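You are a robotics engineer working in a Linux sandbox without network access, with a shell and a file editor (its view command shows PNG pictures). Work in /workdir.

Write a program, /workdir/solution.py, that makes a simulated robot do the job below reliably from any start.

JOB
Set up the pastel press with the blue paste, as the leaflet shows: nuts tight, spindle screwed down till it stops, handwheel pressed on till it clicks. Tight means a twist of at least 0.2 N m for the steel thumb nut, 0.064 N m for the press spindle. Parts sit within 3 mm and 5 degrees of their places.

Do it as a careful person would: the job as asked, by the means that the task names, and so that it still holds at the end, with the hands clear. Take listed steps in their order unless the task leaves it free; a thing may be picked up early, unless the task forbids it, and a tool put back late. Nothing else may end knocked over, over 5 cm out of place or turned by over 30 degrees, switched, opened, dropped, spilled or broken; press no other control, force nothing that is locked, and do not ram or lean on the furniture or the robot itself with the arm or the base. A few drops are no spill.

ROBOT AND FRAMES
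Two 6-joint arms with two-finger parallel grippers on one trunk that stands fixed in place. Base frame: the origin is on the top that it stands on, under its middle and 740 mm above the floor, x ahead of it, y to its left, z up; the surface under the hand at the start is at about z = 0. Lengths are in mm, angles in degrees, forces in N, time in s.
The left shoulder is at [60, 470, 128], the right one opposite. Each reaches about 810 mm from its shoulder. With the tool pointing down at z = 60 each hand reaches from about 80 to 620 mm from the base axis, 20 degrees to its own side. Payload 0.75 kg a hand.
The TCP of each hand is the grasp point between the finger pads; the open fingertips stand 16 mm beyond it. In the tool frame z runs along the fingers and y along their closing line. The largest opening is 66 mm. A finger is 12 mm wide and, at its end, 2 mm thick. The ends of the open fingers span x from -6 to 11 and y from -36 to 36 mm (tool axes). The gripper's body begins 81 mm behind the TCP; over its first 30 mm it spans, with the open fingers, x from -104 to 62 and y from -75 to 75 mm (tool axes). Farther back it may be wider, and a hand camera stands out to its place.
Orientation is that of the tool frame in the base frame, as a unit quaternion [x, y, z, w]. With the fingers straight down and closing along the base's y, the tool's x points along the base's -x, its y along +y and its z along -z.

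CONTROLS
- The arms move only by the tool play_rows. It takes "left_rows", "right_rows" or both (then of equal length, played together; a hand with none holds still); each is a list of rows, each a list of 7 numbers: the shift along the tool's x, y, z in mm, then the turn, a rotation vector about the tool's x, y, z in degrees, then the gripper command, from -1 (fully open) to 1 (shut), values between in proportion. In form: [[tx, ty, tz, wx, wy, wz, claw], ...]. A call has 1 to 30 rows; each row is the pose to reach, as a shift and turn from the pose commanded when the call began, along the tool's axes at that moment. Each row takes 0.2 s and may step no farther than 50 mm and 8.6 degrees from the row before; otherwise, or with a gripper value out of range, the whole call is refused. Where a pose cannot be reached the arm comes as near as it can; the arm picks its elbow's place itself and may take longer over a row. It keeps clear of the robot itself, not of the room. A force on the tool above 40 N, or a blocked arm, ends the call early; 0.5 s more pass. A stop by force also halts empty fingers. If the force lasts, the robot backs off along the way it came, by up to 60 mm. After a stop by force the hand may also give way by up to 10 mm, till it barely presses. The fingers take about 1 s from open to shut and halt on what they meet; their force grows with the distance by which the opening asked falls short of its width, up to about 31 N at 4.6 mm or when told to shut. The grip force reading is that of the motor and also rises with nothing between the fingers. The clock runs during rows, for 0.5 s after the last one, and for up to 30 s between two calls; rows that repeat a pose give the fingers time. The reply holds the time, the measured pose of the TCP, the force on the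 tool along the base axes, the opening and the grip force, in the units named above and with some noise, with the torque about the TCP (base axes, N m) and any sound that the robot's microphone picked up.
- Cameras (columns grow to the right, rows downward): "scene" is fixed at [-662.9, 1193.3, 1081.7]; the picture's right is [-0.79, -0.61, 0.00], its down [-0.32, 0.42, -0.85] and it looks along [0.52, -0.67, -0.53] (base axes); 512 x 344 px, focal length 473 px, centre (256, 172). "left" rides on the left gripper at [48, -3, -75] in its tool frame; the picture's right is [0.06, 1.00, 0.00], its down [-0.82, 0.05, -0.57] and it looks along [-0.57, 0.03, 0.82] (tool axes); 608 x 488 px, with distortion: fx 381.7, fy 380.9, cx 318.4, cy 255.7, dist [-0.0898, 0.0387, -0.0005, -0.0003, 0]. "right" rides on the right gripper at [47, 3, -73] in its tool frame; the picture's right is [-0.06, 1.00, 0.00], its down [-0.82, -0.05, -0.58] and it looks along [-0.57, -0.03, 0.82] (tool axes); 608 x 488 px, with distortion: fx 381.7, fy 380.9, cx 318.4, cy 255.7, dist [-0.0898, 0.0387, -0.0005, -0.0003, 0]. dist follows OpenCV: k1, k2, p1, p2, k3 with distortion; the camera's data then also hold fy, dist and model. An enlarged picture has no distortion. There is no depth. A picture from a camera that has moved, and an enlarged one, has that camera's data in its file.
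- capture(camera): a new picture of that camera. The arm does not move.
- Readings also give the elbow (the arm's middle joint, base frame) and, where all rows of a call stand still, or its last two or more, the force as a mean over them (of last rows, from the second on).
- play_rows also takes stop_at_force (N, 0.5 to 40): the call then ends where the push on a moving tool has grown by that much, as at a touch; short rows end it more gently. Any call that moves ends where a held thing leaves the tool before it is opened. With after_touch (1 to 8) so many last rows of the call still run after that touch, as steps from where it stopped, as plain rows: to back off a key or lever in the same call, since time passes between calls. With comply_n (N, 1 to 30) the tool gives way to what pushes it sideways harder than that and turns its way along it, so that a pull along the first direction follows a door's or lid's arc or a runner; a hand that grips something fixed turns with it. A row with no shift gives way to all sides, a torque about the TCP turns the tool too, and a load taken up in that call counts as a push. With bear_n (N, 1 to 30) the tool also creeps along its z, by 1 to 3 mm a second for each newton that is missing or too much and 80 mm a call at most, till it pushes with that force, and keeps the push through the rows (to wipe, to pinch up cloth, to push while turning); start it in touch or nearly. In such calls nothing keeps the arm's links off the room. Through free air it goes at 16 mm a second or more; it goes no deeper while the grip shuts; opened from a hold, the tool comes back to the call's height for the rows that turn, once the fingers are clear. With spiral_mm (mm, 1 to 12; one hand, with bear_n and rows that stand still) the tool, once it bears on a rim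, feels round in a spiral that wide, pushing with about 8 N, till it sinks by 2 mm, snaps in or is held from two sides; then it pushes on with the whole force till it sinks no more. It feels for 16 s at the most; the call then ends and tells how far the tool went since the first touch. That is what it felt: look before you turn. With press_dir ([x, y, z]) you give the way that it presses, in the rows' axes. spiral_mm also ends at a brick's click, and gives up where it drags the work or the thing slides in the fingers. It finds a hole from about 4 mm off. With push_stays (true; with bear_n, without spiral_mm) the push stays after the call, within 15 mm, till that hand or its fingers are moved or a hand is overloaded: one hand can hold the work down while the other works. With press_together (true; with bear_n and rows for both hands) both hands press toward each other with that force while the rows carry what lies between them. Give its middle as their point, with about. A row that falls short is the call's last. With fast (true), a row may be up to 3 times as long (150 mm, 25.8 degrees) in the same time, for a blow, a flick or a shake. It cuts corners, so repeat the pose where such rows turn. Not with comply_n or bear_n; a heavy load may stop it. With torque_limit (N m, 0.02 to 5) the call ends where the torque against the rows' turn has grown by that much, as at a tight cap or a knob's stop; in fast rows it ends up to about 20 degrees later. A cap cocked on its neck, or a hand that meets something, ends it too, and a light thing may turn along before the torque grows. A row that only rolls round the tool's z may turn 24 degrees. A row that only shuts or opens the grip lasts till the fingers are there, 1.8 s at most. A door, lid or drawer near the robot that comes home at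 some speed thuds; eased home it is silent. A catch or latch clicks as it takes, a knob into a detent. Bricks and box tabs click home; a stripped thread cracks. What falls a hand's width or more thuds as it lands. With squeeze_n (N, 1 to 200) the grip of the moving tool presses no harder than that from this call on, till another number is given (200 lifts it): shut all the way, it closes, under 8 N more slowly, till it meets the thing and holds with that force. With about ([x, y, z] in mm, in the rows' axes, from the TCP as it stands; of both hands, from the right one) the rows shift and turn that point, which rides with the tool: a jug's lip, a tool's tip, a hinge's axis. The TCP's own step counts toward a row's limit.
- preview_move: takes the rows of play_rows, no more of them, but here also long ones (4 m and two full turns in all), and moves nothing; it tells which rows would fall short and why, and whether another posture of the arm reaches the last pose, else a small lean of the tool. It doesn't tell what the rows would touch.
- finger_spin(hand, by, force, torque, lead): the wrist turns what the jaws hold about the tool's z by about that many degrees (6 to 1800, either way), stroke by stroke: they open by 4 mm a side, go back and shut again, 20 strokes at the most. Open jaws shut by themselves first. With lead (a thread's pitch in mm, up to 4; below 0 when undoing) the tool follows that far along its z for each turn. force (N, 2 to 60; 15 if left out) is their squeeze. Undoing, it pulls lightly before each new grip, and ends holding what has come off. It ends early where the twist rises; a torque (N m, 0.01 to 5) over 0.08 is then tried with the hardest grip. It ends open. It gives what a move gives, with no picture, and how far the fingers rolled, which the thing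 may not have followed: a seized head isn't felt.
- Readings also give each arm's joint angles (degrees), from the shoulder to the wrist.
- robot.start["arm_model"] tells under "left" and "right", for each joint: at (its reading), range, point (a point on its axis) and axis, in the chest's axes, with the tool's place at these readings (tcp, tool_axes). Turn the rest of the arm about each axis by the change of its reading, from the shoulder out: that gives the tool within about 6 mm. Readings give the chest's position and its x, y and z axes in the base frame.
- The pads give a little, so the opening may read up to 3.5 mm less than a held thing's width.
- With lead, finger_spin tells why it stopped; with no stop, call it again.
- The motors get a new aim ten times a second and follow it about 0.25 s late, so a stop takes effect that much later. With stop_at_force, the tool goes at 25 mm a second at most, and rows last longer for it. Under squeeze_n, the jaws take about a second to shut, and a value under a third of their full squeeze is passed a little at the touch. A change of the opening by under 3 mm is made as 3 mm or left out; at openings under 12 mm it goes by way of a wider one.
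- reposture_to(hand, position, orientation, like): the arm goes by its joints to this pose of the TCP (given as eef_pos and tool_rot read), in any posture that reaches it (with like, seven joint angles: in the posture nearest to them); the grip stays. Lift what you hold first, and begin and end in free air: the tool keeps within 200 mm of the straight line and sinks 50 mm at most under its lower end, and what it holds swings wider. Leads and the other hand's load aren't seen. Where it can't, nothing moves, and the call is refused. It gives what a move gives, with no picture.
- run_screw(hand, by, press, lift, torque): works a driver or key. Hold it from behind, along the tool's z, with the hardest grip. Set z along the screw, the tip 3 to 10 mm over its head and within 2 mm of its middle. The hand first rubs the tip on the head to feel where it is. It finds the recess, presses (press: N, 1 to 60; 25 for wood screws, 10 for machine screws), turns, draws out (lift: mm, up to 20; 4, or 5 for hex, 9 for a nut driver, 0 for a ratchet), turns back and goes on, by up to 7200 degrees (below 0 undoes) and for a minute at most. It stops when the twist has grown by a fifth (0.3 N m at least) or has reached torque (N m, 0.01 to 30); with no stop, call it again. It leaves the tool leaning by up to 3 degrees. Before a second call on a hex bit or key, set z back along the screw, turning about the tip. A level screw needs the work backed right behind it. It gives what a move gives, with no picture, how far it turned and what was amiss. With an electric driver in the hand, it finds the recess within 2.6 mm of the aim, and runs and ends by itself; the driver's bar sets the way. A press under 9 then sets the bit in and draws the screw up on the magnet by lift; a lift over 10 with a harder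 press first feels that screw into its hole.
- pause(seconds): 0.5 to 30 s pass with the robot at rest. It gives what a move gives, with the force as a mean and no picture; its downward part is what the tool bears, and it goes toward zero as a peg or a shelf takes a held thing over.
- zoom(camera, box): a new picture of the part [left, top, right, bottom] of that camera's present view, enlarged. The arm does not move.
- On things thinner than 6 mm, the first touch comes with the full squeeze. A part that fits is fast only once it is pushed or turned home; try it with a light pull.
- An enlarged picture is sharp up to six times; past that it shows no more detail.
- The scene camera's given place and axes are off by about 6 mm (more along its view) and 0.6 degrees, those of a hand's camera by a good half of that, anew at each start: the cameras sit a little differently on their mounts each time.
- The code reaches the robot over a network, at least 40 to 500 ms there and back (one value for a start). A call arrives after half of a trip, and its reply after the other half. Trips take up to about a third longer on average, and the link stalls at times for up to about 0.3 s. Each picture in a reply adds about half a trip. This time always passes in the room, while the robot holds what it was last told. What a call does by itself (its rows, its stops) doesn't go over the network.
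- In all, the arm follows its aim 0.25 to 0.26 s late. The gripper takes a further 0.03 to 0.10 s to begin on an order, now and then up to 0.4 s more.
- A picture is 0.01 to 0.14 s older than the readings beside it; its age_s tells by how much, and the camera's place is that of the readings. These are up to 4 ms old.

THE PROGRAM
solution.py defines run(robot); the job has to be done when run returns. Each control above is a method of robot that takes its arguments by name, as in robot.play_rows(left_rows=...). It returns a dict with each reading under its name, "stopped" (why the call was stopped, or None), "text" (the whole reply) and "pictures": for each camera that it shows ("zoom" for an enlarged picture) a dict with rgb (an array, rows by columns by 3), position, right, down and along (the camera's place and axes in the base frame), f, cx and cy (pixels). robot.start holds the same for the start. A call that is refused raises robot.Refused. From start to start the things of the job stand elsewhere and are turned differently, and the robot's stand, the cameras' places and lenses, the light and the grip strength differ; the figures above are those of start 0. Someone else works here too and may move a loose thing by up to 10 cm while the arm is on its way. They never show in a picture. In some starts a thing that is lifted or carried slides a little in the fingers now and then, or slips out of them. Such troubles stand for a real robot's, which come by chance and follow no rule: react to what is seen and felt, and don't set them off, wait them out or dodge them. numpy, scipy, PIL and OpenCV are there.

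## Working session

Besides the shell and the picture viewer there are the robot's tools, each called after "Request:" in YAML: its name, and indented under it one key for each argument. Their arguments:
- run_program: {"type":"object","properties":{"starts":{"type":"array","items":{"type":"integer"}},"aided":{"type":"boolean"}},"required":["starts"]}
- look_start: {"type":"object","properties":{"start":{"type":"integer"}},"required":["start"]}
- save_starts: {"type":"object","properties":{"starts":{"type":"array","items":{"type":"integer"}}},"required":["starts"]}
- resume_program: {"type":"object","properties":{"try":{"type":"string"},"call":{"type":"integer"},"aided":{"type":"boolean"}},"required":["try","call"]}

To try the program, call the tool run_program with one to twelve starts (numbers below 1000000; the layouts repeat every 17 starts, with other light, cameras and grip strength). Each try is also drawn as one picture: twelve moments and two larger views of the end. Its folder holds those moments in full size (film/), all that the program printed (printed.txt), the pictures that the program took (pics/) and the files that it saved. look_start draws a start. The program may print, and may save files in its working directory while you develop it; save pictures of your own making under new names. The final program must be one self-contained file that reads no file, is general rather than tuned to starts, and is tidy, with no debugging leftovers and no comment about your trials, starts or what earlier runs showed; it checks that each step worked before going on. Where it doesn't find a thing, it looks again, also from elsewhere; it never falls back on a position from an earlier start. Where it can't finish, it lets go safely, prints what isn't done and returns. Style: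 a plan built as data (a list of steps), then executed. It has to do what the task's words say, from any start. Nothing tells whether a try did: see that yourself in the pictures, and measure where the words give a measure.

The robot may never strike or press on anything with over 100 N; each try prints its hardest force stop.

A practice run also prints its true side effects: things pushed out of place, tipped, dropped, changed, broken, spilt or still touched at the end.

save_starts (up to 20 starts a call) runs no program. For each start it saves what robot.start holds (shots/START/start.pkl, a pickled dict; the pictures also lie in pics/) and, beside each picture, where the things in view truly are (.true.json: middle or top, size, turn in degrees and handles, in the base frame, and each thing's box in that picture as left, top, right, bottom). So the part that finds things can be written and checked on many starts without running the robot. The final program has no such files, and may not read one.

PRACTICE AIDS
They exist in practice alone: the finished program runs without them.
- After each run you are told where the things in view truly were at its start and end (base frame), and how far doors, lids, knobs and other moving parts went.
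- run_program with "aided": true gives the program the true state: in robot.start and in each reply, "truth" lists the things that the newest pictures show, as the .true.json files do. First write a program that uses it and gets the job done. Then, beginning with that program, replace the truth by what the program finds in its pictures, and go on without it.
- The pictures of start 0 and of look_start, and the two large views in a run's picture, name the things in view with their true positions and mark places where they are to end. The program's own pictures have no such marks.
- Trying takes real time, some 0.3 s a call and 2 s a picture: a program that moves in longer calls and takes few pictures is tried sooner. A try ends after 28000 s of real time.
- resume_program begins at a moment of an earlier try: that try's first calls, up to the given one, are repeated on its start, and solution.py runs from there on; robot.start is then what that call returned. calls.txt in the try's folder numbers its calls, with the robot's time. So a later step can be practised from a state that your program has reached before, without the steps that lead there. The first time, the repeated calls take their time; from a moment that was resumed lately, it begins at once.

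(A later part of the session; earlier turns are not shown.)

```bash
cd /workdir && cat src/60_eyes.py
```

```text
# ---------------------------------------------------------------- finding things

DOWN = pose(np.diag([-1.0, 1.0, -1.0]))
SURVEY = [*(vec(waist, 12, 55, 0, 78, 160) for waist in (38, 56, 74)),
          *(vec(waist, -12, 82, 0, 80, 160) for waist in (96, 76, 57, 38, 19, -4))]
TABLE, TABLE_BACK, CELL = ((-130, 720), (-680, 620)), ((330, 660), (-400, 780)), 2.5


def own_side(arm, joints):
    """A posture of the right arm, mirrored for the left one."""
    return joints * arm.signs


def face_filter(face, yaw):
    """A filter that answers 1 where a face is all of its colour and what lies round it is not."""
    reach = np.ceil((np.hypot(face.x, face.y) + face.radius + 12) / CELL)
    x, y = np.mgrid[-reach:reach + 1, -reach:reach + 1] * CELL
    local = abs(np.dstack([x, y]) @ turn(0, 0, yaw)[:2, :2]) - (face.x, face.y)
    outside = norm(np.maximum(local, 0), axis=-1) + np.minimum(local.max(-1), 0) - face.radius
    outside = np.maximum(outside, face.hole - np.hypot(x, y))
    within, around = outside <= 0, (outside > 1.5) & (outside < 10)
    return (within / within.sum() - around / around.sum()).astype(np.float32)


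def likely_places(kinds, views, window):
    """For each kind, the places on the table whose colours suit it, best first, each with the filter's answer."""
    xs, ys = (low + CELL * np.arange(4 * int((high - low) / CELL / 4)) for low, high in window)
    sums = {kind: np.zeros((2, len(xs), len(ys)), np.float32) for kind in kinds}
    for view in views:
        for kind in sums:
            sums[kind] += view.from_above(FACES[kind].colour, xs, ys, FACES[kind].height)
    places = {kind: [] for kind in sums}
    for kind, (coloured, weight) in sums.items():
        face, shares = FACES[kind], coloured / (weight + 0.02)
        yaws = [0] if face.radius else range(0, 90 if face.x == face.y else 180, 6)
        if face.colour == 'table':
            yaws, shares = np.arange(-30, 31, 1.5), ramp(shares, 0.7, 0.3)
        answers = np.array([cv2.filter2D(shares, -1, face_filter(face, yaw), borderType=cv2.BORDER_REPLICATE)
                            for yaw in yaws])
        best = answers.max(0)
        while len(places[kind]) < 20 and best.max() > 0.25:
            i, j = np.unravel_index(best.argmax(), best.shape)
            places[kind].append((standing(kind, xs[i], ys[j], yaws[answers[:, i, j].argmax()]), best[i, j]))
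            cv2.circle(best, (int(j), int(i)), int((20 + 0.3 * max(face.x, face.y)) / CELL), 0, -1)
    return places


class Eyes:
    """Looks with the hands' cameras, and keeps the room and the calibration up to date."""

    def __init__(self, arms, room):
        self.arms, self.room = arms, room
        self.calibration = Calibration(arm.model for arm in arms)
        self.last_seen = {}
        self.chance = np.random.default_rng(0)

    @property
    def press(self):
        return self.calibration.things[0]

    def look(self, arm):
        view = arm.look()
        if arm.held:
            arm.held.pose = view.tool @ arm.hold
        view.robot = [thing for thing in self.room.obstacles(arm) if thing.kind == 'arm']
        return view

    def look_from(self, arm, joints, margin=28.0):
        self.room.travel(arm, joints, margin)
        return self.look(arm)

    def blockers(self, view, but=None):
        """All that may hide something in a view, as solids with their pose in the camera's frame."""
        back = inv(view.camera)
        things = [thing for thing in self.room.things + view.robot if thing is not but and thing.kind != 'unseen']
        return [(view.fingers, inv(view.model.mount))] + [(thing.solids, back @ thing.pose) for thing in things]

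    def sight(self, view, thing, least=0.6):
        """Fit a thing's outline where the view should show it, and learn from that. Tells whether it was there."""
        self.calibration.include(thing)
        fit = view.align(thing.solids, *self.calibration.expect(view, thing), self.blockers(view, thing))
        log('sight', thing.kind, fit.score, fit.count, untwist(pose(thing.pose[:3, :3]) @ inv(thing.pose) @ view.camera @ fit.pose @ pose(thing.pose[:3, :3].T)))  #D
        show(view, thing.solids, fit.pose)  #D
        if fit.score >= least and fit.count >= 25:
            self.calibration.add(view, thing, fit)
            return True
        return False

    def sight_fingers(self, view):
        """Learn how the camera sits on the hand. Tells whether the fingers were made out."""
        guess, doubt = self.calibration.expect(view, None)
        fit = max((view.align(view.fingers, shift(0, 0, depth) @ guess, doubt, []) for depth in range(-16, 17, 2)),
                  key=lambda fit: fit.score)
        if fit.score > 0.9:
            self.calibration.add(view, None, fit)
        return fit.score > 0.9

    def sight_held(self, view, arm):
        """Measure how a part lies in the fingers; it may have slid or swung between them."""
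        def guess(slip, swing, spread):
            hold = shift(*PAD + (0, 0, slip)) @ turn(0, swing, 0) @ shift(*-PAD) @ arm.hold
            effect = in_own_axes(hold) @ frame_effect(shift(*PAD), hold[:3, 3]) * spread
            return inv(arm.model.mount) @ hold, effect @ effect.T

        for widest in (6, 48):
            guesses = [guess(slip, swing, (2, 0.4, 2, 0.4, 3, 0.4))
                       for slip in (0, 4, 8) for swing in range(-widest, widest + 1, 6)]
            fit = view.best_fit(arm.held.solids, [guess(0, 0, (0.8, 0.4, 0.8, 0.3, 0.3, 0.3))] + guesses,
                                self.blockers(view)[:1])
            log('held', arm.held.kind, fit.score, fit.count, untwist(shift(*-PAD) @ arm.model.mount @ fit.pose @ inv(arm.hold) @ shift(*PAD)))  #D
            show(view, arm.held.solids, fit.pose)  #D
            if fit.score > (0.62 if widest < 10 else 0.5):
                arm.hold = arm.model.mount @ fit.pose
                return
        raise Trouble(f'it cannot be seen how the {arm.held.kind} is held')

    def shown(self, view, thing):
        """How many points of a thing's outline a view takes in."""
        return len(view.outline(thing.solids, inv(view.camera) @ thing.pose, self.blockers(view, thing))[0])

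    def triangulate(self, thing, guess, spread, views, narrowings=(1, 0.2, 0)):
        """The pose of a thing on which some views agree, given a guess and its spread along and about the room's axes."""
        trial = Thing(thing.kind, guess)
        effect = in_own_axes(guess) @ frame_effect(shift(*trial.middle), trial.at) * spread
        doubt = effect @ effect.T + 1e-4 * np.eye(6)
        settings = [(view, self.calibration.expect(view, trial)[1], self.blockers(view, thing)) for view in views]
        for narrowing in narrowings:
            normal, fits = np.linalg.inv(doubt), []
            pull = normal @ untwist(inv(trial.pose) @ guess)
            for view, blur, blockers in settings:
                place = inv(view.camera) @ trial.pose
                fits.append(fit := view.align(thing.solids, place, doubt * narrowing + blur, blockers))
                weight = fit.weight * fit.score ** 2 * 20 / max(fit.count, 20)
                weight = weight @ np.linalg.inv(np.eye(6) + blur @ weight)
                normal, pull = normal + weight, pull + weight @ untwist(inv(place) @ fit.pose)
            trial.pose = trial.pose @ twist(np.linalg.solve(normal, pull))
        count = sum(fit.count for fit in fits)
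        return Fit(trial.pose, normal, pull, sum(fit.score * fit.count for fit in fits) / max(count, 25), count)

    def identify(self, thing, places, spread, views):
        """The fit for that one of several poses of a thing which the views bear out best."""
        def evidence(fit):
            return (fit.score - 0.35) * np.sqrt(fit.count)

        rough = sorted((self.triangulate(thing, place, spread, views, [1]) for place in places), key=evidence)
        return max((self.triangulate(thing, fit.pose, spread, views) for fit in rough[-5:]), key=evidence)

    def locate(self, thing, others):
        """Views from several sides that show a thing near its supposed pose or one of the others, each with its fit."""
        view = self.look(min(self.arms, key=lambda arm: norm(arm.tool[:3, 3] - thing.at)))
        narrow, wide = (np.diag((vec(*spread) * (1, 1, 1, 1, 1, not thing.is_round)) ** 2)
                        for spread in ((1.5, 1.5, 1.5, 1, 1, 2), (3, 3, 3, 5, 5, 4)))
        for attempt in range(4):
            if attempt:
                view = self.look_at(apply(thing.pose, thing.solids[0].bounds()[0]), 150 + 40 * attempt,
                                    lambda view: self.shown(view, thing) / 2) or view
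            back = inv(view.camera)
            guesses = [(back @ thing.pose, narrow)] + [(back @ place, wide) for place in others]
            fit = view.best_fit(thing.solids, guesses, self.blockers(view, thing))
            blur = np.sqrt(np.linalg.inv(fit.weight + np.eye(6) / 2).diagonal()[:3].max())
            log('locate', thing.kind, fit.score, fit.count, blur, untwist(inv(thing.pose) @ view.camera @ fit.pose)); show(view, thing.solids, fit.pose); log(None, thing, self.press)  #D
            if fit.score > 0.55 and fit.count >= 25 and blur < 1.2:
                yield view, fit

    def judge(self, thing, views):
        """How well a supposed thing fits the views that show it best; it is moved to where they put it."""
        def shown(view):
            middle = apply(inv(view.camera) @ thing.pose, thing.solids[0].bounds()[:1])
            return self.shown(view, thing) if view.sees(middle, []).all() else 0

        nearest = sorted(views, key=lambda view: norm(view.camera[:3, 3] - thing.at))[:16]
        doubt = vec(2.5, 2.5, 0.4, 0.1, 0.1, 0 if thing.is_round else 3)
        scores, moves = [], []
        for view in sorted(nearest, key=shown)[-4:]:
            guess = inv(view.camera) @ thing.pose
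            fit = view.align(thing.solids, guess, np.diag(doubt ** 2), self.blockers(view, thing))
            if fit.count >= 20:
                scores.append(fit.score)
                moves.append(untwist(inv(guess) @ fit.pose))
        if not scores:
            return 0.0
        move = np.median(moves, 0)
        thing.pose = thing.pose @ twist(move * (doubt > 0.5))
        return np.mean(scores * ramp(norm((moves - move)[:, :2], axis=1), 6, 2))

    def find(self, kinds, views, window=TABLE):
        """Look through the views for things of these kinds; those that are found are added to the room."""
        rated = []
        for kind, places in likely_places(kinds, views, window).items():
            places = [(thing, answer) for thing, answer in places if self.room.has_space_for(thing)]
            rated += [(self.judge(thing, views), answer, thing)
                      for thing, answer in places[:3 + kinds.count(kind)] if answer > 0.5 * places[0][1]]
        wanted, found = list(kinds), []
        log('rated', [(t.kind, round(float(sc), 2), round(float(an), 2), t.at[:2].round().tolist()) for sc, an, t in rated])  #D
        for score, answer, thing in sorted(rated, key=lambda entry: -entry[0] - entry[1]):
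            if thing.kind in wanted and score > 0.52 and self.room.has_space_for(thing):
                wanted.remove(thing.kind)
                found.append(thing)
                self.room.things.append(thing)
        return found

    def viewpoints(self, arm, target, distance):
        """Postures from which the camera sees a point clear of the fingers."""
        eye = arm.model.mount[:3, 3] + distance * turn(0, -17, 0)[:3, 2]
        outward = shift(*target) @ turn(0, 0, heading(target - SHOULDERS[arm.side]))
        joints = arm.model.joints_for([outward @ turn(side, -lean, 0) @ turn(0, 0, roll) @ DOWN @ shift(*-eye)
                                       for lean in (0, 20, 40, 55) for side in (-20, 0, 20)
                                       for roll in range(-150, 151, 30)])
        return joints[joint_room(joints) > 3]

    def spot_press(self, view):
        """Fit the press to a view without trusting the camera's pose."""
        count, labels, stats, _ = cv2.connectedComponentsWithStats((view.colours['green'] > 0.5).astype(np.uint8))
        fits, doubt = [], np.diag(vec(14, 14, 10, 2.5, 2.5, 2.5) ** 2)
        for label in 1 + np.argsort(-stats[1:, cv2.CC_STAT_AREA])[:2]:
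            ground = view.on_level(np.argwhere(labels == label)[::5, ::-1], 25)
            (x, y), sides, _ = cv2.minAreaRect(ground[:, :2].astype(np.float32))
            if 110 < min(sides) and max(sides) < 290:
                fits += [view.align(SHAPES['press'], inv(view.camera) @ flat(x, y, yaw) @ shift(20, 0, 0), doubt,
                                    self.blockers(view)[:1]) for yaw in range(-15, 16, 5)]
        fit = max(fits, key=lambda fit: fit.score, default=None)
        if fit is None or fit.score < 0.72 or fit.count < 100:
            return False
        if not self.calibration.things:
            seen = view.camera @ fit.pose
            self.calibration.include(Thing('press', flat(*seen[:2, 3], heading(seen[:, 0])), 'fixed'), spread=300)
            self.room.things.append(self.press)
        self.calibration.add(view, self.press, fit)
        return True

    def calibrate(self, arm):
        """Look at the press from those postures that tell most about the arm's errors."""
        options = np.vstack([self.viewpoints(arm, apply(self.press.pose, (-10, 0, 60)), d) for d in (290, 350)])
        options = options[self.room.clearance(arm, options, OPEN_HAND) > 38]
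        views = []
        for _ in range(6):
            def worth(joints):
                effect = self.calibration.predict(arm.model, joints, self.press)[1] / Calibration.SCATTER[:, None]
                news = np.linalg.slogdet(np.eye(6) + effect @ self.calibration.covariance @ effect.T)[1]
                return news / (25 + swing_rows(here, joints))
            here = arm.joints
            views.append(self.look_from(arm, max(options, key=worth), 35))
            if not self.sight(views[-1], self.press):
                self.spot_press(views[-1])
        return views

    def survey(self, kinds):
        """Look over the whole table with both hands, and calibrate them on the way."""
        unseen = Thing('unseen', np.eye(4), 'fixed', [Block(-200, 900, -900, 900, 0, 185),
                                                      Block(430, 900, -250, 900, 0, 268), Block(700, 900, -900, 900, 0, 900)])
        self.room.things.append(unseen)
        self.room.travel(self.arms[1], REST, 35)
        all_views = []
        for arm in self.arms:
            views = [self.look_from(arm, own_side(arm, joints), 35) for joints in SURVEY]
            any(self.sight_fingers(view) for view in views)
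            for view in views:
                self.spot_press(view)
            all_views += views + (self.calibrate(arm) if self.calibration.things else [])
            self.room.travel(arm, REST, 35)
        if {s.model for s in self.calibration.sightings if s.thing} != {arm.model for arm in self.arms}:
            raise Trouble('the press was not seen')
        self.room.things.remove(unseen)
        for leaflet, _ in likely_places(['leaflet'], all_views, TABLE_BACK)['leaflet'][:1]:
            self.room.things.append(leaflet)
        self.room.things.append(Thing('wall', self.press.pose, 'fixed', [Block(425, 900, -900, 900, 0, 900)]))
        self.find(kinds, all_views)

    def move(self, thing, place):
        """Note that a thing has come to another place."""
        self.calibration.forget(thing)
        thing.pose = place

    def lose(self, thing):
        """Note that a thing is no longer where it was."""
        self.calibration.forget(thing)
        self.room.things.remove(thing)
        self.last_seen[thing.kind], thing.state = thing.at * (1, 1, 0), 'lost'

    def look_at(self, spot, distance, worth=lambda view: 0):
        """A view of a spot, from a posture that is soon reached but not always the same one; None if there is none."""
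        for arm in sorted(self.arms, key=lambda arm: norm(spot - SHOULDERS[arm.side]) + 0.3 * norm(spot - arm.tool[:3, 3])):
            options, here = self.viewpoints(arm, spot, distance), arm.joints
            options = options[self.room.clearance(arm, options, OPEN_HAND, self.arms) > 30]
            if len(options):
                costs = [swing_rows(here, joints) + self.chance.uniform(0, 12) - worth(arm.imagine(joints))
                         for joints in options]
                self.room.park(but=arm)
                arm.set_jaws(WIDE_OPEN)
                return self.look_from(arm, options[np.argmin(costs + arm.wariness(options))])
        return None

    def look_round(self, thing, views):
        """The views of a thing so far, and one more from near by and from another side."""
        def worth(view):
            sides = np.array([other.camera[:3, 3] - thing.middle for other in (view, *views)])
            sides /= norm(sides, axis=1, keepdims=True)
            return 60 * norm(sides[1:] - sides[0], axis=1).min(initial=0.9) + 25 * np.log(self.shown(view, thing) + 5)

        view = self.look_at(thing.middle, 170 + 25 * len(views), worth)
        return views + [view] * (view is not None)

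    def search(self, kind):
        """Look for a thing round where it was last seen, and from there on all over the table."""
        near = self.last_seen.get(kind, self.press.at)
        grid = [vec(x, y, 0) for x in np.arange(TABLE[0][0] + 110, TABLE[0][1], 200)
                for y in np.arange(TABLE[1][0] + 100, TABLE[1][1], 220)]
        views = []
        for spot in [near, near] + sorted(grid, key=lambda spot: norm(spot - near)):
            view = self.look_at(spot, 330)
            views = views[-3:] + [view] * (view is not None)
            if len(views) > 1 and view and self.find([kind], views, np.add.outer(spot[:2], (-240, 240))):
                return
        raise Trouble(f'no {kind} is to be seen')
```

```bash
cd /workdir && cat src/80_work.py
```

```text
# ---------------------------------------------------------------- doing the work

ATTEMPTS = 10
AIMS = ((0, 0), (0, 0), (0, 1.5), (0, -1.5), (1.5, 0), (-1.5, 0), (0, 3), (0, -3))
LAST_TURN, TWIST_PER_DEGREE, TWIST_DOUBT, IDLE_TWIST = 120.0, 0.02, 0.09, 0.03


class Fitter:
    """Carries out the steps of the plan."""

    def __init__(self, robot):
        readings = dict(robot.start)
        self.arms = [Arm(side, robot, readings) for side in ('left', 'right')]
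        self.room = Room(self.arms)
        self.eyes = Eyes(self.arms, self.room)
        self.planner = Planner(self.room)
        self.part, self.setbacks = None, 0

    def carry_out(self, step):
        """Do a step's actions in turn and check each; after trouble, go on from how things are found to stand."""
        self.part = None
        for attempt in range(ATTEMPTS):
            try:
                if attempt:
                    self.back_off(step)
                delivered = self.has_worked(step, 'deliver')
                for action in step.actions[delivered:]:
                    log('ACTION', action, step.kind, self.arms[0].readings['clock'])  #D
                    getattr(self, action)(step)
                    if not self.has_worked(step, action):
                        raise Trouble(f'the {step.kind} does not sit as it should')
                return
            except Trouble as trouble:
                log('TROUBLE', trouble)  #D
                print(f'While trying to {step.title}: {trouble}.')
                self.setbacks += 1
        raise Trouble(f'it was not possible to {step.title}')

    def seat(self, step):
        """Where a step's part is to end."""
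        return pose(self.eyes.press.pose[:3, :3], self.room.all(step.onto)[0].at * (1, 1, 0)) @ step.seat

    def beside(self, place, offset):
        """A pose moved along the press's axes."""
        return shift(*self.eyes.press.pose[:3, :3] @ offset) @ place

    def has_worked(self, step, action):
        """Look whether the part is where an action should have left it, and note where it is."""
        part = self.part
        if part is None or part.state != 'fitted':
            return False
        seat = pose(part.pose[:3, :3], self.seat(step)[:3, 3])
        others = [self.beside(seat, offset) for offset in np.linspace(0, step.entry, 2 + int(norm(step.entry) / 4))]
        last_leg = np.linspace(seat, self.beside(seat, step.release), 40)[:, :3, 3]
        seen, under_way = None, False
        for view, fit in islice(self.eyes.locate(part, others), 2):
            seen = view.camera @ fit.pose
            offset = (seen - seat)[:3, 3]
            angle = tilt(seen) if part.is_round else norm(untwist(inv(seat) @ seen)[3:])
            seated = norm(offset[:2]) < 2.8 and abs(offset[2]) < 2.8 and angle < 4.5
            nearest = last_leg[norm(last_leg - seen[:3, 3], axis=1).argmin()]
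            under_way = len(step.actions) > 1 and norm(nearest - seen[:3, 3]) < 5 and angle < 8
            if under_way and norm(nearest - part.at) > 2:
                self.eyes.move(part, pose(seat[:3, :3], nearest))
            if seated or under_way and action != step.actions[-1]:
                self.eyes.calibration.add(view, part, fit)
                return True
        if seen is None:
            self.eyes.lose(part)
        elif not under_way:
            self.eyes.move(part, seen)
            part.state = 'loose'
        return False

    def back_off(self, step):
        """After trouble: note what has been dropped, and lift the working hand clear."""
        for arm in self.arms:
            if arm.held and not arm.has_load():
                part, arm.held = arm.held, None
                part.pose = arm.tool @ arm.hold
                if part is self.part and norm((part.pose - self.seat(step))[:2, 3]) < 8:
                    self.note_delivery(step, self.seat(step))
                else:
                    self.eyes.lose(part)
            if not arm.held and arm.claw == 1:
                arm.jaws(arm.opening + 10)
            if abs(arm.joints - REST).max() > 8:
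                arm.mishaps = np.vstack([arm.mishaps, arm.joints])
                arm.sweep(np.linspace(arm.joints, arm.model.joints_for(arm.run_up(arm.tool)), 6)[1:])

    def stand_back(self):
        """Put down what is still held, and take the hands clear."""
        for arm in self.arms:
            if arm.held:
                self.put_down(arm, lambda *_: Way(0))
        self.room.park()

    # ---- handling

    def confirm(self, arm, thing):
        """Look at a thing again and learn where just it is."""
        if not self.eyes.sight(self.eyes.look(arm), thing, 0.5):
            if thing.state == 'loose':
                self.eyes.lose(thing)
            raise Trouble(f'the {thing.kind} is not where it was')

    def reach(self, arm, thing, grasp):
        """Bring the open fingers round a thing, looking at it on the way; grasp is the tool's pose in its frame."""
        hold = inv(grasp)
        widest = thing.points[abs(apply(hold, hull(thing.solids))[:, 1]) > grip_width(thing, hold) / 2 - 3]
        above = widest[:, 2].max() - lowest(thing.pose @ grasp, finger_points(0)) + 5
        self.room.park(but=arm)
        arm.set_jaws(approach_opening(thing, hold))
        self.room.travel(arm, arm.model.joints_for(arm.drawn_back(thing.pose @ grasp, 90)))
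        self.confirm(arm, thing)
        arm.come_down_to(raised(thing.pose @ grasp, above))
        self.confirm(arm, thing)
        arm.settle(apply(raised(thing.pose @ grasp, above), PAD), PAD, 1.0)
        if arm.lower((thing.pose @ grasp)[2, 3]) > 3.5:
            raise Trouble(f'the fingers do not get round the {thing.kind}')
        arm.relax()

    def grip(self, move, thing):
        """Take hold of a thing as a move asks. Gives the hold that has come of it."""
        arm, grasp = move.arm, inv(thing.pose) @ move.start @ inv(move.hold)
        log('GRIP', thing.kind, arm.side, 'cost', move.cost, 'lean', 180 - tilt(move.hold), thing.at)  #D
        self.reach(arm, thing, grasp)
        log('reached', apply(inv(arm.tool) @ thing.pose @ grasp, PAD) - PAD)  #D
        arm.close_on(thing, grip_width(thing, move.hold))
        miss = apply(inv(arm.tool) @ thing.pose @ grasp, PAD) - PAD
        log('gripped', miss, arm.opening, arm.reading('finger_force'), arm.reading('force'))  #D
        return shift(*miss * (1, 0, 1)) @ move.hold

    def pick_up(self, move, thing):
        arm, hold = move.arm, self.grip(move, thing)
        self.eyes.calibration.forget(thing)
        arm.held, arm.hold, thing.state, self.setbacks = thing, hold, 'held', 0
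        arm.line(raised(arm.tool, 45), step=10)

    def set_down(self, arm, place):
        """Leave the held thing on the table."""
        thing, tool = arm.held, place @ inv(arm.hold)
        self.room.travel(arm, arm.model.joints_for(arm.run_up(tool, 55)))
        arm.line(raised(tool, 12))
        arm.lower(tool[2, 3] - 1)
        thing.pose, thing.state = shift(*(arm.tool - tool)[:2, 3], 0) @ place, 'loose'
        arm.let_go()
        if tilt(place) > 1 or place[2, 3] > 1:
            self.eyes.lose(thing)

    def put_down(self, arm, finish):
        """Leave the held thing, as it is held, on a spot from which it can be finished."""
        def as_held(there):
            way = there(arm, arm.held, arm.hold)
            return Move(way.cost, arm, end=way.place) if way.cost < np.inf else Move()

        move = self.planner.aside(arm.held, as_held, finish)
        if move.arm is None:
            raise Trouble(f'there is no place to put the {arm.held.kind} down')
        self.set_down(arm, move.end)

    def fetch(self, step):
        """Get hold of a part for a step, so that it can be led to its seat. Gives the arm that holds it."""
        finish = partial(self.planner.on_press, step=step)
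        for arm in self.arms:
            if arm.held and self.setbacks < 3 and finish(arm, arm.held, arm.hold).cost < np.inf:
                return arm
            if arm.held:
                self.put_down(arm, finish)
        for _ in range(4):
            if not self.room.all(step.kind, 'loose'):
                self.eyes.search(step.kind)
            move, thing = min(((self.planner.best_move(thing, holds(step.kind), finish), thing)
                               for thing in self.room.all(step.kind, 'loose')), key=lambda entry: entry[0].cost)
            if move.arm:
                self.pick_up(move, thing)
                return move.arm
            choice = holds(step.kind) if tilt(thing.pose) < 20 else rim_holds(thing)
            move = self.planner.aside(thing, partial(self.planner.best_move, thing, choice), finish)
            if move.arm is None:
                break
            log('RELAY', move.cost, move.end[:3, 3], 'tilt', tilt(thing.pose), '->', tilt(move.end))  #D
            self.pick_up(move, thing)
            self.set_down(move.arm, move.end)
        raise Trouble(f'the {step.kind} is out of reach')

    def hover(self, arm, step, aim):
        """Carry the held part to just above its entry, or as far beside it as aim says. Gives its pose in the seat."""
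        def seat():
            return pose(way.place[:3, :3], self.seat(step)[:3, 3])

        way, above = self.planner.on_press(arm, arm.held, arm.hold, step), np.add(step.entry, (*aim, 4))
        if way.place is None:
            raise Trouble(f'the {step.kind} cannot be fitted as it is held')
        self.room.travel(arm, arm.model.joints_for(arm.run_up(self.beside(seat(), above) @ inv(arm.hold), 42.5)))
        for _ in range(5):
            view, hold = self.eyes.look(arm), arm.hold
            self.eyes.sight_held(view, arm)
            if tilt(inv(hold) @ arm.hold) > 5:
                raise Trouble(f'the {step.kind} has swung in the fingers')
            for thing in dict.fromkeys([self.eyes.press, self.room.all(step.onto)[0]]):
                self.eyes.sight(view, thing)
            goal = self.beside(seat(), above)
            miss = untwist(inv(goal) @ arm.tool @ arm.hold)
            log('hover', miss); log(None, Thing(step.kind, arm.tool @ arm.hold), self.eyes.press)  #D
            if norm(miss[:2]) < 0.9 and -3 < miss[2] < 7 and norm(miss[3:]) < 1.2:
                return seat()
            if norm(miss[:3]) > 7 or norm(miss[3:]) > 0.8:
                arm.come_down_to(goal @ inv(arm.hold))
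            arm.settle(goal[:3, 3], arm.hold[:3, 3], 0.5)
        raise Trouble(f'the {step.kind} cannot be lined up')

    def note_delivery(self, step, seat):
        """Note where the part comes to rest once it is let go: in its seat, unless that takes another action."""
        self.part.pose, self.part.state = self.beside(seat, step.release) if step.actions[1:] else seat, 'fitted'

    # ---- the actions that the plan names

    def deliver(self, step):
        """Bring the step's part to the press and leave it at its release."""
        arm = self.fetch(step)
        self.part = arm.held
        for aim in AIMS:
            seat = self.hover(arm, step, aim)
            release = self.beside(seat, step.release) @ inv(arm.hold)
            if step.entry[:2] != step.release[:2]:
                arm.line(raised(release, step.entry[2] + 3), step=6)
            gap = arm.lower(release[2, 3])
            log('lowered', gap, aim, (arm.tool @ arm.hold - release @ arm.hold)[:3, 3])  #D
            if gap < 3:
                self.note_delivery(step, seat)
                return arm.let_go()
            arm.line(raised(arm.tool, step.entry[2] - step.release[2] - gap + 15), step=5)
        raise Trouble(f'the {step.kind} does not go in')

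    def slide_home(self, step):
        """Take the part by its outer end and slide it along the press's plate, up to its stop."""
        part, forward = self.part, self.eyes.press.pose[:3, 0]
        move = self.planner.best_move(part, holds(step.kind, 44) + holds(step.kind, -44),
                                      partial(self.planner.on_table, place=raised(self.seat(step), 1.5)))
        if move.arm is None:
            raise Trouble(f'the end of the {step.kind} is out of reach')
        arm, hold = move.arm, self.grip(move, part)
        seat = pose(move.end[:3, :3], self.seat(step)[:3, 3])
        arm.line(self.beside(seat, (-3, 0, 0)) @ inv(hold), step=6)
        free = arm.reading('force') @ forward
        for _ in range(6):
            log('   slide', (arm.tool @ hold - seat)[:3, 3], arm.reading('force'))  #D
            if arm.reading('force') @ forward < free - 5 or not arm.glide(2.5 * forward):
                break
        self.eyes.move(part, seat)
        arm.let_go()

    def screw_down(self, step):
        """Turn the part stroke by stroke, the last of its way by small nudges, till its twist says that it is tight."""
        part, thread, stroke = self.part, THREADS[step.kind], self.planner.best_stroke(self.part, step)
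        if stroke.arm is None:
            raise Trouble(f'no hand can turn the {step.kind}')
        log('STROKE', stroke.arm.side, stroke.angle, 180 - tilt(stroke.grasp))  #D
        arm, runs_freely = stroke.arm, True
        self.reach(arm, part, stroke.grasp)
        while (left := 360 * (part.at[2] - step.seat[2, 3]) / thread.pitch) > -720:
            start = part.pose
            arm.close_on(part, grip_width(part, inv(stroke.grasp)))
            if runs_freely and left > LAST_TURN + 30:
                has_caught = part.at[2] < step.seat[2, 3] + step.release[2] - thread.pitch
                runs_freely = self.wind(stroke, thread, min(stroke.angle, left - LAST_TURN),
                                        dip=0 if has_caught else 6, torque_limit=0.3)
            elif self.tighten(stroke, thread):
                self.eyes.move(part, raised(part.pose, step.seat[2, 3] - part.at[2]))
                return arm.let_go()
            else:
                runs_freely = True
            self.turn_back(stroke, start)
        raise Trouble(f'the {step.kind} turns without getting tight')

    def wind(self, stroke, thread, angle, **options):
        """Screw the gripped part on by an angle. Tells whether it went all the way."""
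        arm, part, start = stroke.arm, self.part, self.part.pose @ stroke.grasp
        whole = arm.swivel(start, part.at, angle, angle * thread.pitch / 360, **options)
        angle = angle if whole else turned(start, arm.tool)
        log('   wind', angle, arm.twist, arm.opening, arm.reading('force'), apply(arm.tool, PAD) - apply(start, PAD), part.at[2])  #D
        if arm.opening < arm.shut_at - 3:
            raise Trouble(f'the fingers came off the {part.kind}')
        if not whole and 'torque' not in str(arm.readings['stopped']):
            raise Trouble(f'the {arm.side} hand was stopped while turning')
        self.eyes.move(part, screwed(part.pose, part.at, angle, angle * thread.pitch / 360))
        return whole

    def tighten(self, stroke, thread):
        """Nudge the gripped part round for one stroke at most. Tells whether it has got tight beyond doubt."""
        left, twists = stroke.angle, [0.0]
        while left > 3:
            wanted = (thread.tight + TWIST_DOUBT - twists[-1]) / TWIST_PER_DEGREE
            angle = min(max(wanted, 2.5), 5 * len(twists), left)
            self.wind(stroke, thread, angle)
            left, twists = left - angle, twists + [stroke.arm.twist - IDLE_TWIST]
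            if any(np.mean(twists[-count:]) > thread.tight + TWIST_DOUBT / np.sqrt(count) for count in range(1, 10)):
                return True
        return False

    def turn_back(self, stroke, start):
        """Open the fingers and bring them to the stroke's start; if they have strayed, by reaching anew."""
        arm, part, end = stroke.arm, self.part, self.part.pose @ stroke.grasp
        stray = apply(arm.tool, PAD) - apply(end, PAD)
        self.eyes.move(part, pose(start[:3, :3], part.at))
        arm.jaws(arm.shut_at + 15)
        if not arm.anchored or norm(stray[:2]) > 3.5 or abs(stray[2]) > 3:
            arm.let_go()
            self.reach(arm, part, stroke.grasp)
        elif not arm.swivel(end, part.at, -turned(start @ stroke.grasp, end), 0):
            raise Trouble(f'the {arm.side} hand was stopped while turning')

    def press_home(self, step):
        """Bear on the middle of the part with the shut fingers till it is heard to click."""
        part, move = self.part, self.planner.best_push(self.part)
        if move.start is None:
            raise Trouble(f'no hand can press on the {step.kind}')
        arm, touch = move.arm, move.start @ inv(move.hold)
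        log('PUSH', arm.side, move.cost, 180 - tilt(touch))  #D
        self.room.park(but=arm)
        self.room.travel(arm, arm.model.joints_for(arm.run_up(raised(touch, 8))))
        arm.jaws(0, squeeze_n=200)
        arm.come_down_to(raised(touch, 6))
        arm.settle(apply(raised(touch, 6), FINGERTIP), FINGERTIP, 1.0)
        for _ in range(16):
            if arm.clicks or norm(arm.reading('force')) > 36 or not arm.glide(-5 * UP):
                break
            log('   push', arm.tool[:3, 3] - touch[:3, 3], arm.reading('force'))  #D
        arm.line(arm.run_up(touch), step=6)
        arm.jaws(WIDE_OPEN)
        if not any(arm.clicks for arm in self.arms):
            raise Trouble(f'the {step.kind} did not click')
        self.eyes.move(part, raised(part.pose, step.seat[2, 3] - part.at[2]))


def run(robot):
    fitter, to_do = Fitter(robot), list(PLAN)
    try:
        fitter.eyes.survey(['holder'] + [step.kind for step in PLAN])
        while to_do:
            fitter.carry_out(to_do[0])
            print(f'Done: {to_do.pop(0).title}.')
    except Trouble as trouble:
        print(f'Stopped because {trouble}. Not done: {"; ".join(step.title for step in to_do)}.')
        with suppress(Trouble):
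            fitter.back_off(to_do[0])
    for _ in range(3):
        with suppress(Trouble):
            return fitter.stand_back()
    print('The hands could not be taken clear.')
```

```bash
cd /workdir && cat src/20_kin.py src/30_view.py src/40_calib.py
```

```text
# ---------------------------------------------------------------- arm model

SHOULDERS = {'left': vec(60, 470, 127.7), 'right': vec(60, -470, 127.7)}
LINKS = np.array([(0, 0, 0), (0, 0, 0), (59.55, 0, 300.1), (0, 0, 200), (0, 0, 100), (0, 0, 199.5)])
JOINT_AXES = (2, 1, 1, 2, 1, 2)
LOWEST, HIGHEST = vec(-170, -95, 27, -120, 14, -171), vec(170, 67, 168, 120, 124.5, 171)
LINK_MASSES = ((1, (20, 0, 200), 0.8), (2, (0, 0, 105), 0.3), (3, (0, 0, 50), 0.4), (5, (0, 0, -100), 0.9))


def link_frames(joints):
    """The six link frames (the last is the tool) about the shoulder, for each row of joint angles."""
    angles = np.radians(np.atleast_2d(joints))
    frames = np.tile(np.eye(4), (len(angles), 6, 1, 1))
    frames[:, :, :3, 3] = LINKS
    for i, axis in enumerate(JOINT_AXES):
        a, b = (axis + 1) % 3, (axis + 2) % 3
        frames[:, i, a, a] = frames[:, i, b, b] = np.cos(angles[:, i])
        frames[:, i, b, a], frames[:, i, a, b] = np.sin(angles[:, i]), -np.sin(angles[:, i])
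        if i:
            frames[:, i] = frames[:, i - 1] @ frames[:, i]
    return frames


def solve_joints(tools):
    """Joint angles, elbow up, for tool poses about the shoulder; out of reach the arm is left straight."""
    wrist = tools[:, :3, 3] - LINKS[5, 2] * tools[:, :3, 2]
    upper, lower, knee = norm(LINKS[2]), 300.0, np.arctan2(LINKS[2, 0], LINKS[2, 2])
    bend = np.arccos(np.clip(((wrist ** 2).sum(1) - upper ** 2 - lower ** 2) / (2 * upper * lower), -1, 1))
    joints = np.zeros((len(tools), 6))
    joints[:, 0] = np.arctan2(wrist[:, 1], wrist[:, 0])
    joints[:, 1] = (np.arctan2(norm(wrist[:, :2], axis=1), wrist[:, 2]) - knee
                    - np.arctan2(lower * np.sin(bend), upper + lower * np.cos(bend)))
    joints[:, 2] = bend + knee
    R = link_frames(np.degrees(joints))[:, 2, :3, :3].transpose(0, 2, 1) @ tools[:, :3, :3]
    joints[:, 3] = np.arctan2(R[:, 1, 2], R[:, 0, 2])
    joints[:, 4] = np.arccos(np.clip(R[:, 2, 2], -1, 1))
    joints[:, 5] = np.arctan2(R[:, 2, 1], -R[:, 2, 0])
    return np.degrees(joints)


def joint_room(joints):
    """Degrees left to the nearest joint limit; below zero where a posture cannot be taken."""
    camera_to_forearm = np.maximum(97 - joints[..., 4], 143 - abs(joints[..., 5]))
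    return np.minimum(np.minimum(joints - LOWEST, HIGHEST - joints).min(-1), camera_to_forearm)


def turning_effect(axes, origins, point):
    """Columns of shift and turn of a point for one degree about each of the axes."""
    return np.c_[np.radians(np.cross(axes, point - origins)), axes].T


def frame_effect(frame, point):
    """Columns of shift and turn of a point for a unit twist of the frame that carries it."""
    return np.c_[np.r_[frame[:3, :3], np.zeros((3, 3))], turning_effect(frame[:3, :3].T, frame[:3, 3], point)]


def joint_effect(frames, point):
    return turning_effect(frames[range(6), :3, JOINT_AXES], frames[:, :3, 3], point)


def gravity_torques(joints):
    frames = link_frames(joints)
    torques = np.zeros((len(frames), 6))
    for link, centre, mass in LINK_MASSES:
        levers = (frames[:, link] @ vec(*centre, 1))[:, None, :3] - frames[:, :link + 1, :3, 3]
        axes = frames[:, range(link + 1), :3, JOINT_AXES[:link + 1]].transpose(1, 0, 2)
        torques[:, :link + 1] += (axes[..., 1] * levers[..., 0] - axes[..., 0] * levers[..., 1]) * mass * 9.81e-3
    return torques


class ArmModel:
    """Where tool and camera truly are for given motor angles.

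    errors has a row each for joint zeros, sag per N m, joint scale, the arm's footing and the camera's mount.
    """
    SPREAD = np.array([(1.5, 1, 1, 4, 2, 5), (0, .05, .1, .3, .3, 0), (.002,) * 6, (3, 4, 2, .35, .35, 0),
                       (2.2, 2.2, 6, .25, .25, .25)]) + 1e-6
    MIDDLE = vec(0, 10, 70, 0, 100, 0)

    def __init__(self, side, mount):
        self.shoulder = shift(*SHOULDERS[side])
        self.read_mount = mount
        self.errors = np.zeros((5, 6))

    @property
    def footing(self):
        return self.shoulder @ twist(self.errors[3])

    @property
    def mount(self):
        return self.read_mount @ twist(self.errors[4])

    def deflection(self, joints):
        return self.errors[0] + self.errors[1] * gravity_torques(joints) + self.errors[2] * (joints - self.MIDDLE)

    def frames(self, joints):
        return self.footing @ link_frames(joints + self.deflection(joints))

    def tool(self, joints):
        return self.frames(joints)[0, 5]

    def read_tool(self, joints):
        return self.shoulder @ link_frames(joints)[0, 5]

    def joints_for(self, tools):
        """Motor angles that truly bring the tool to a pose, or to each of many."""
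        tools = np.asarray(tools)
        true = solve_joints(inv(self.footing) @ tools.reshape(-1, 4, 4))
        return (true - self.deflection(true - self.errors[0])).reshape(*tools.shape[:-2], 6)

    def sharpened(self, joints, read_tool, trust=1.0):
        """Rounded joint readings, improved with the tool pose that was read."""
        joints, rounded = joints.copy(), joints
        weights = vec(1, 1, 1, 9, 9, 9)
        for _ in range(2):
            frames = self.shoulder @ link_frames(joints)[0]
            J = joint_effect(frames, frames[5, :3, 3])
            miss = np.r_[(read_tool - frames[5])[:3, 3], untwist(read_tool @ inv(frames[5]))[3:]]
            joints += np.linalg.solve(J.T * weights @ J + 9 * trust * np.eye(6),
                                      J.T @ (weights * miss) + 9 * trust * (rounded - joints))
        return joints

    def error_effect(self, joints, point, in_hand):
        """How a point that rides with the camera moves with each entry of errors."""
        frames = self.frames(joints)[0]
        J = joint_effect(frames, point)
        arm = np.c_[J, J * gravity_torques(joints), J * (joints - self.MIDDLE), frame_effect(self.footing, point)]
        return np.c_[arm * (not in_hand), frame_effect(frames[5] @ self.mount, point)]


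# ---------------------------------------------------------------- pictures

Fit = namedtuple('Fit', 'pose weight slope score count')


def ramp(value, low, high):
    return np.clip((value - low) / (high - low), 0, 1)


def sample(image, pixels, border=cv2.BORDER_REPLICATE):
    pixels = pixels.astype(np.float32)
    return cv2.remap(image, pixels[..., 0], pixels[..., 1], cv2.INTER_LINEAR, borderMode=border)


class View:
    """A picture from a hand camera, with the posture in which it was taken."""

    def __init__(self, picture, model, joints, opening):
        self.rgb, self.model, self.joints = picture['rgb'], model, joints
        self.focal = vec(picture['f'], picture.get('fy', picture['f']))
        self.centre = vec(picture['cx'], picture['cy']) - 0.5
        self.lens = np.array(picture.get('dist', np.zeros(5)), float)
        self.fingers = [Finger(opening, 1), Finger(opening, -1)]
        self.robot = []

    @property
    def smooth(self):
        return cv2.GaussianBlur(self.rgb.astype(np.float32), (0, 0), 0.7)

    @property
    @lru_cache(maxsize=6)
    def lab(self):
        return cv2.cvtColor(self.smooth / 255, cv2.COLOR_RGB2Lab)

    @property
    @lru_cache(maxsize=2)
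    def colours(self):
        """Maps from 0 to 1 of where the picture has each named colour, judged against the table's own."""
        return colour_maps(self.smooth, self.open_pixels())

    @property
    def tool(self):
        return self.model.tool(self.joints)

    @property
    def camera(self):
        return self.tool @ self.model.mount

    def project(self, points):
        xy = points[..., :2] / np.maximum(points[..., 2:], 1.0)
        r2 = np.minimum((xy ** 2).sum(-1, keepdims=True), 2.0)
        x, y = np.clip(xy[..., :1], -2, 2), np.clip(xy[..., 1:], -2, 2)
        k1, k2, p1, p2 = self.lens[:4]
        skew = np.concatenate([2 * p1 * x * y + p2 * (r2 + 2 * x * x), p1 * (r2 + 2 * y * y) + 2 * p2 * x * y], -1)
        return (xy * (1 + k1 * r2 + k2 * r2 * r2) + skew) * self.focal + self.centre

    def rays(self, pixels):
        K = np.array([(self.focal[0], 0, self.centre[0]), (0, self.focal[1], self.centre[1]), (0, 0, 1)])
        xy = cv2.undistortPoints(np.array(pixels, float).reshape(-1, 1, 2), K, self.lens).reshape(-1, 2)
        return np.c_[xy, np.ones(len(xy))]

    def on_level(self, pixels, height):
        """Where the rays through the pixels meet a level plane."""
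        camera = self.camera
        rays = self.rays(pixels) @ camera[:3, :3].T
        return camera[:3, 3] + rays * (height - camera[2, 3]) / np.minimum(rays[:, 2:], -0.05)

    def sees(self, points, blockers):
        """Which points (camera frame) are in the picture and behind none of the (solids, pose) blockers."""
        pixels = self.project(points)
        seen = (points[:, 2] > 20) & (pixels > 4).all(1) & (pixels < np.subtract(self.rgb.shape[1::-1], 5)).all(1)
        for solids, place in blockers:
            back = inv(place)
            local = apply(back, points[seen])
            seen[seen] = ~np.any([solid.hides(local, back[:3, 3] - local) for solid in solids], 0)
        return seen

    def outline(self, solids, place, blockers):
        """The visible edge points of a body at place (camera frame), with their pixels and normals."""
        step = max(0.6, 3.0 * norm(place[:3, 3]) / self.focal[0])
        lines = [line for solid in solids for line in solid.edges(inv(place)[:3, 3], step)]
        points, tangents = (np.vstack(column) for column in zip(*lines))
        own = [(solids, place)] if solids is not self.fingers else []
        seen = self.sees(apply(place, points), own + blockers)
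        points, tangents = points[seen], tangents[seen]
        pixels = self.project(apply(place, points))
        normals = (self.project(apply(place, points + 0.1 * tangents)) - pixels)[:, ::-1] * (1, -1)
        return points, pixels, normals / (norm(normals, axis=1, keepdims=True) + 1e-12)

    def find_edges(self, pixels, normals, reach):
        """For each pixel, the distance along its normal to the likeliest edge, and how distinct that is."""
        steps = np.arange(-reach - 2, reach + 3)
        along = pixels[:, None] + steps[:, None] * normals[:, None]
        sideways = normals[:, None, ::-1] * (1.5, -1.5)
        profile = sum(sample(self.lab, along + k * sideways) for k in (-1, 0, 1)) / 3
        contrast = norm(profile[:, 2:] - profile[:, :-2], axis=-1)
        a, b, c = contrast[:, :-2], contrast[:, 1:-1], contrast[:, 2:]
        peaks = np.where((b >= a) & (b > c), b, 0)
        offsets = steps[2:-2] + np.clip(0.5 * (a - c) / np.minimum(a - 2 * b + c, -1e-6), -0.5, 0.5)
        best = range(len(peaks)), (np.minimum(peaks, 12) * np.exp(-(offsets / reach) ** 2)).argmax(1)
        return offsets[best], ramp(peaks[best], 1.2, 6.0)

    def best_shift(self, points, normals, doubt, reach):
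        """The likely shift of some edge points (camera frame), by up to reach pixels, that lays them best on edges."""
        steps = np.arange(-reach, reach + 0.1, 1.5)
        grid = np.stack(np.meshgrid(steps, steps), -1).reshape(-1, 2)
        effect = self.project(points.mean(0) + np.eye(3)) - self.project(points.mean(0))
        shifts = grid @ np.linalg.solve(effect.T @ doubt @ effect + 0.02 * np.eye(2), effect.T @ doubt)
        every = max(1, len(points) // 120)
        moved, across = self.project(points[::every] + shifts[:, None]), 1.5 * normals[::every]
        step = sample(self.lab, moved + across) - sample(self.lab, moved - across)
        contrast = np.minimum(norm(step, axis=-1), 12) + np.minimum(norm(step[..., 1:], axis=-1), 12)
        unlikely = (shifts @ np.linalg.inv(doubt + 0.01 * np.eye(3)) * shifts).sum(1)
        return shifts[(contrast.mean(1) * (1 - unlikely / 100)).argmax()]

    def edge_effect(self, place, points, normals):
        """How far each edge point moves along its normal (pixels) with a twist of its body."""
        seen = apply(place, points)
        pull = normals * self.focal / seen[:, 2:]
        pull = np.c_[pull, -(pull * seen[:, :2]).sum(1) / seen[:, 2]] @ place[:3, :3]
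        return np.c_[pull, np.radians(np.cross(points, pull))]

    def align(self, solids, guess, doubt, blockers):
        """Fit a body's outline to the picture, from a guess (camera frame) with covariance doubt."""
        firmness = np.linalg.inv(doubt + 1e-6 * np.eye(6))
        place, fit = guess, Fit(guess, np.zeros((6, 6)), np.zeros(6), 0.0, 0)
        points, pixels, normals = self.outline(solids, place, blockers)
        if len(points) < 12:
            return fit
        J = self.edge_effect(place, points, normals)
        spread = np.sqrt(np.percentile((J @ doubt * J).sum(1), 85))
        if spread > 1.5:
            axes = place[:3, :3]
            move = self.best_shift(apply(place, points), normals, axes @ doubt[:3, :3] @ axes.T, min(3 * spread, 45))
            place = shift(*move) @ place
        for reach in [r for r in (12, 9, 6) if r < spread] + [4, 3, 2, 2]:
            points, pixels, normals = self.outline(solids, place, blockers)
            if len(points) < 12:
                break
            offsets, strength = self.find_edges(pixels, normals, reach)
            J, move = self.edge_effect(place, points, normals), np.zeros(6)
            drift = firmness @ untwist(inv(guess) @ place)
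            for scale in (0.6, 0.4, 0.3, 0.3):
                weights = strength / (1 + ((offsets - J @ move) / (scale * reach)) ** 2) ** 2 / (0.35 * reach) ** 2
                weight = J.T * weights @ J
                move = np.linalg.solve(weight + firmness, J.T @ (weights * offsets) - drift)
            place, misses = place @ twist(move), offsets - J @ move
            score = ((abs(misses) < 1.0) & (strength > 0.2)).mean()
            fit = Fit(place, weight, J.T @ (weights * misses), score, len(points))
        return fit

    def best_fit(self, solids, guesses, blockers):
        """Fit from several guesses, each with its doubt; the first is given up only for one that is clearly better."""
        fits = [self.align(solids, guess, doubt, blockers) for guess, doubt in guesses]
        rival = max(fits, key=lambda fit: fit.score * (fit.count >= 25))
        return rival if rival.score > fits[0].score + 0.12 else fits[0]

    def from_above(self, colour, xs, ys, height):
        """A colour map laid on a level grid, and the weight that the view has at each of its cells."""
        coarse = np.meshgrid(xs.reshape(-1, 4).mean(1), ys.reshape(-1, 4).mean(1), height, indexing='ij')
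        points = apply(inv(self.camera), np.concatenate(coarse, -1))
        nearness = np.clip(points[..., 2:], 0, 1) * (300 / norm(points, axis=-1, keepdims=True)) ** 3
        fine = cv2.resize(np.dstack([self.project(points), nearness]).astype(np.float32), (len(ys), len(xs)))
        return [fine[..., 2] * sample(self.colours[name], fine, cv2.BORDER_CONSTANT) for name in (colour, 'room')]

    def open_pixels(self):
        """A map of where the picture shows the room and not the fingers."""
        height, width = self.rgb.shape[:2]
        grid = np.stack(np.meshgrid(np.arange(1.5, width, 4), np.arange(1.5, height, 4)), -1)
        far = apply(self.model.mount, self.rays(grid) * 300)
        hidden = np.any([finger.hides(far, self.model.mount[:3, 3] - far) for finger in self.fingers], 0)
        hidden = cv2.resize(hidden.reshape(grid.shape[:2]).astype(np.uint8), (width, height))
        return 1 - cv2.dilate(hidden, np.ones((7, 7), np.uint8)).astype(np.float32)


def colour_maps(rgb, room):
    logs = np.log(rgb + 4)
    tones = np.stack([logs[..., 0] - logs[..., 1], logs[..., 2] - logs[..., 1], logs[..., 1]], -1)
    some = tones[::4, ::4][room[::4, ::4] > 0]
    table = vec(0.14, -0.29, 5.0)
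    for width in (0.16, 0.1, 0.07):
        near = (norm(some[:, :2] - table[:2], axis=1) < width) & (some[:, 2] > 4.0)
        if near.sum() > 100:
            table = np.median(some[near], 0)
    red, blue, light = np.moveaxis(tones - table.astype(np.float32), -1, 0)
    colourless = ramp(blue, 0.6, 0.5) * ramp(red, -0.25, -0.18)
    plain = colourless * ramp(blue - red, 0.14, 0.24)
    maps = {
        'room': 1.0,
        'table': ramp(np.hypot(red, blue), 0.16, 0.1) * ramp(light, -0.9, -0.7),
        'green': ramp(red, -0.18, -0.25) * ramp(blue, 0.5, 0.4) * ramp(blue, 0.03, 0.1),
        'plain': plain,
        'grey': plain * ramp(light, -0.65, -0.45),
        'black': colourless * ramp(blue - red, 0.03, 0.13) * ramp(light, -0.25, -0.7),
        'blue': ramp(blue, 0.55, 0.75),
        'red': ramp(red, 0.35, 0.5),
        'brass': ramp(blue, -0.35, -0.6) * ramp(red, 0.55, 0.4),
        'wood': ramp(red, 0.04, 0.08) * ramp(red, 0.45, 0.35) * ramp(blue, -0.45, -0.3),
    }
    return {name: (value * room).astype(np.float32) for name, value in maps.items()}


# ---------------------------------------------------------------- calibration

Sighting = namedtuple('Sighting', 'model joints thing pose weight slope')


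class Calibration:
    """A joint estimate of both arms' errors and of where the things on the table stand.

    It is the least-squares fit to all sightings; one whose thing is None shows the arm's own fingers.
    moves holds, for each thing, the x, y and yaw by which it has been moved from where it was first supposed.
    """
    SCATTER = vec(0.2, 0.2, 0.25, 0.04, 0.04, 0.04)

    def __init__(self, models):
        self.models, self.things, self.sightings, self.moves = list(models), [], [], np.zeros(0)
        self.spread = np.tile(ArmModel.SPREAD.ravel(), 2)
        self.covariance = np.diag(self.spread ** 2)

    def include(self, thing, spread=3.0):
        if thing is not None and thing not in self.things:
            self.things.append(thing)
            self.moves, self.spread = np.r_[self.moves, 0, 0, 0], np.r_[self.spread, [spread] * 3]
            self.covariance = block_diag(self.covariance, np.eye(3) * spread ** 2)

    def forget(self, thing):
        """Keep what a thing has told about the arms, but no longer say where it is."""
        if thing in self.things:
            stand_in = Thing(thing.kind, thing.pose)
            self.things[self.things.index(thing)] = stand_in
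            self.sightings = [s._replace(thing=stand_in) if s.thing is thing else s for s in self.sightings]

    def predict(self, model, joints, thing):
        """Where the camera should see a thing, and how that changes with each unknown."""
        tool = model.tool(joints)
        place = tool if thing is None else thing.pose
        effect = np.zeros((6, len(self.spread)))
        first = 30 * self.models.index(model)
        effect[:, first:first + 30] = -model.error_effect(joints, place[:3, 3], thing is None)
        if thing in self.things:
            first = 60 + 3 * self.things.index(thing)
            effect[:, first:first + 3] = np.eye(6)[:, (0, 1, 5)]
        return inv(tool @ model.mount) @ place, in_own_axes(place) @ effect

    def expect(self, view, thing):
        """Where a view should show a thing, with the covariance of that."""
        place, effect = self.predict(view.model, view.joints, thing)
        return place, effect @ self.covariance @ effect.T + np.diag(self.SCATTER ** 2) * 9

    def add(self, view, thing, fit):
        self.include(thing)
        scatter = self.SCATTER * (1 if thing is None or thing.kind == 'press' else vec(2, 2, 6, 100, 100, 5))
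        own = in_own_axes(np.eye(4) if thing is None else thing.pose)
        kept = np.eye(6) - fit.weight @ np.linalg.inv(fit.weight + own / scatter ** 2 @ own.T)
        self.sightings.append(Sighting(view.model, view.joints, thing, fit.pose, kept @ fit.weight, kept @ fit.slope))
        self.solve()

    def solve(self):
        for iteration in range(8):
            normal = np.diag(self.spread ** -2.0)
            pull = -normal @ np.r_[np.ravel([model.errors for model in self.models]), self.moves]
            for s in self.sightings:
                place, effect = self.predict(s.model, s.joints, s.thing)
                miss = untwist(inv(s.pose) @ place)
                belief = 1 / (1 + miss @ s.weight @ miss / 40) if iteration > 1 or s is not self.sightings[-1] else 1
                normal += belief * effect.T @ s.weight @ effect
                pull += belief * effect.T @ (s.slope - s.weight @ miss)
            self.covariance = np.linalg.inv(normal)
            change = self.covariance @ pull
            self.moves += change[60:]
            for model, part in zip(self.models, change[:60].reshape(2, 5, 6)):
                model.errors += part
            for thing, (x, y, yaw) in zip(self.things, change[60:].reshape(-1, 3)):
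                thing.pose = shift(*thing.at) @ flat(x, y, yaw) @ pose(thing.pose[:3, :3])
            if iteration > 1 and abs(change).max() < 0.02:
                break
```

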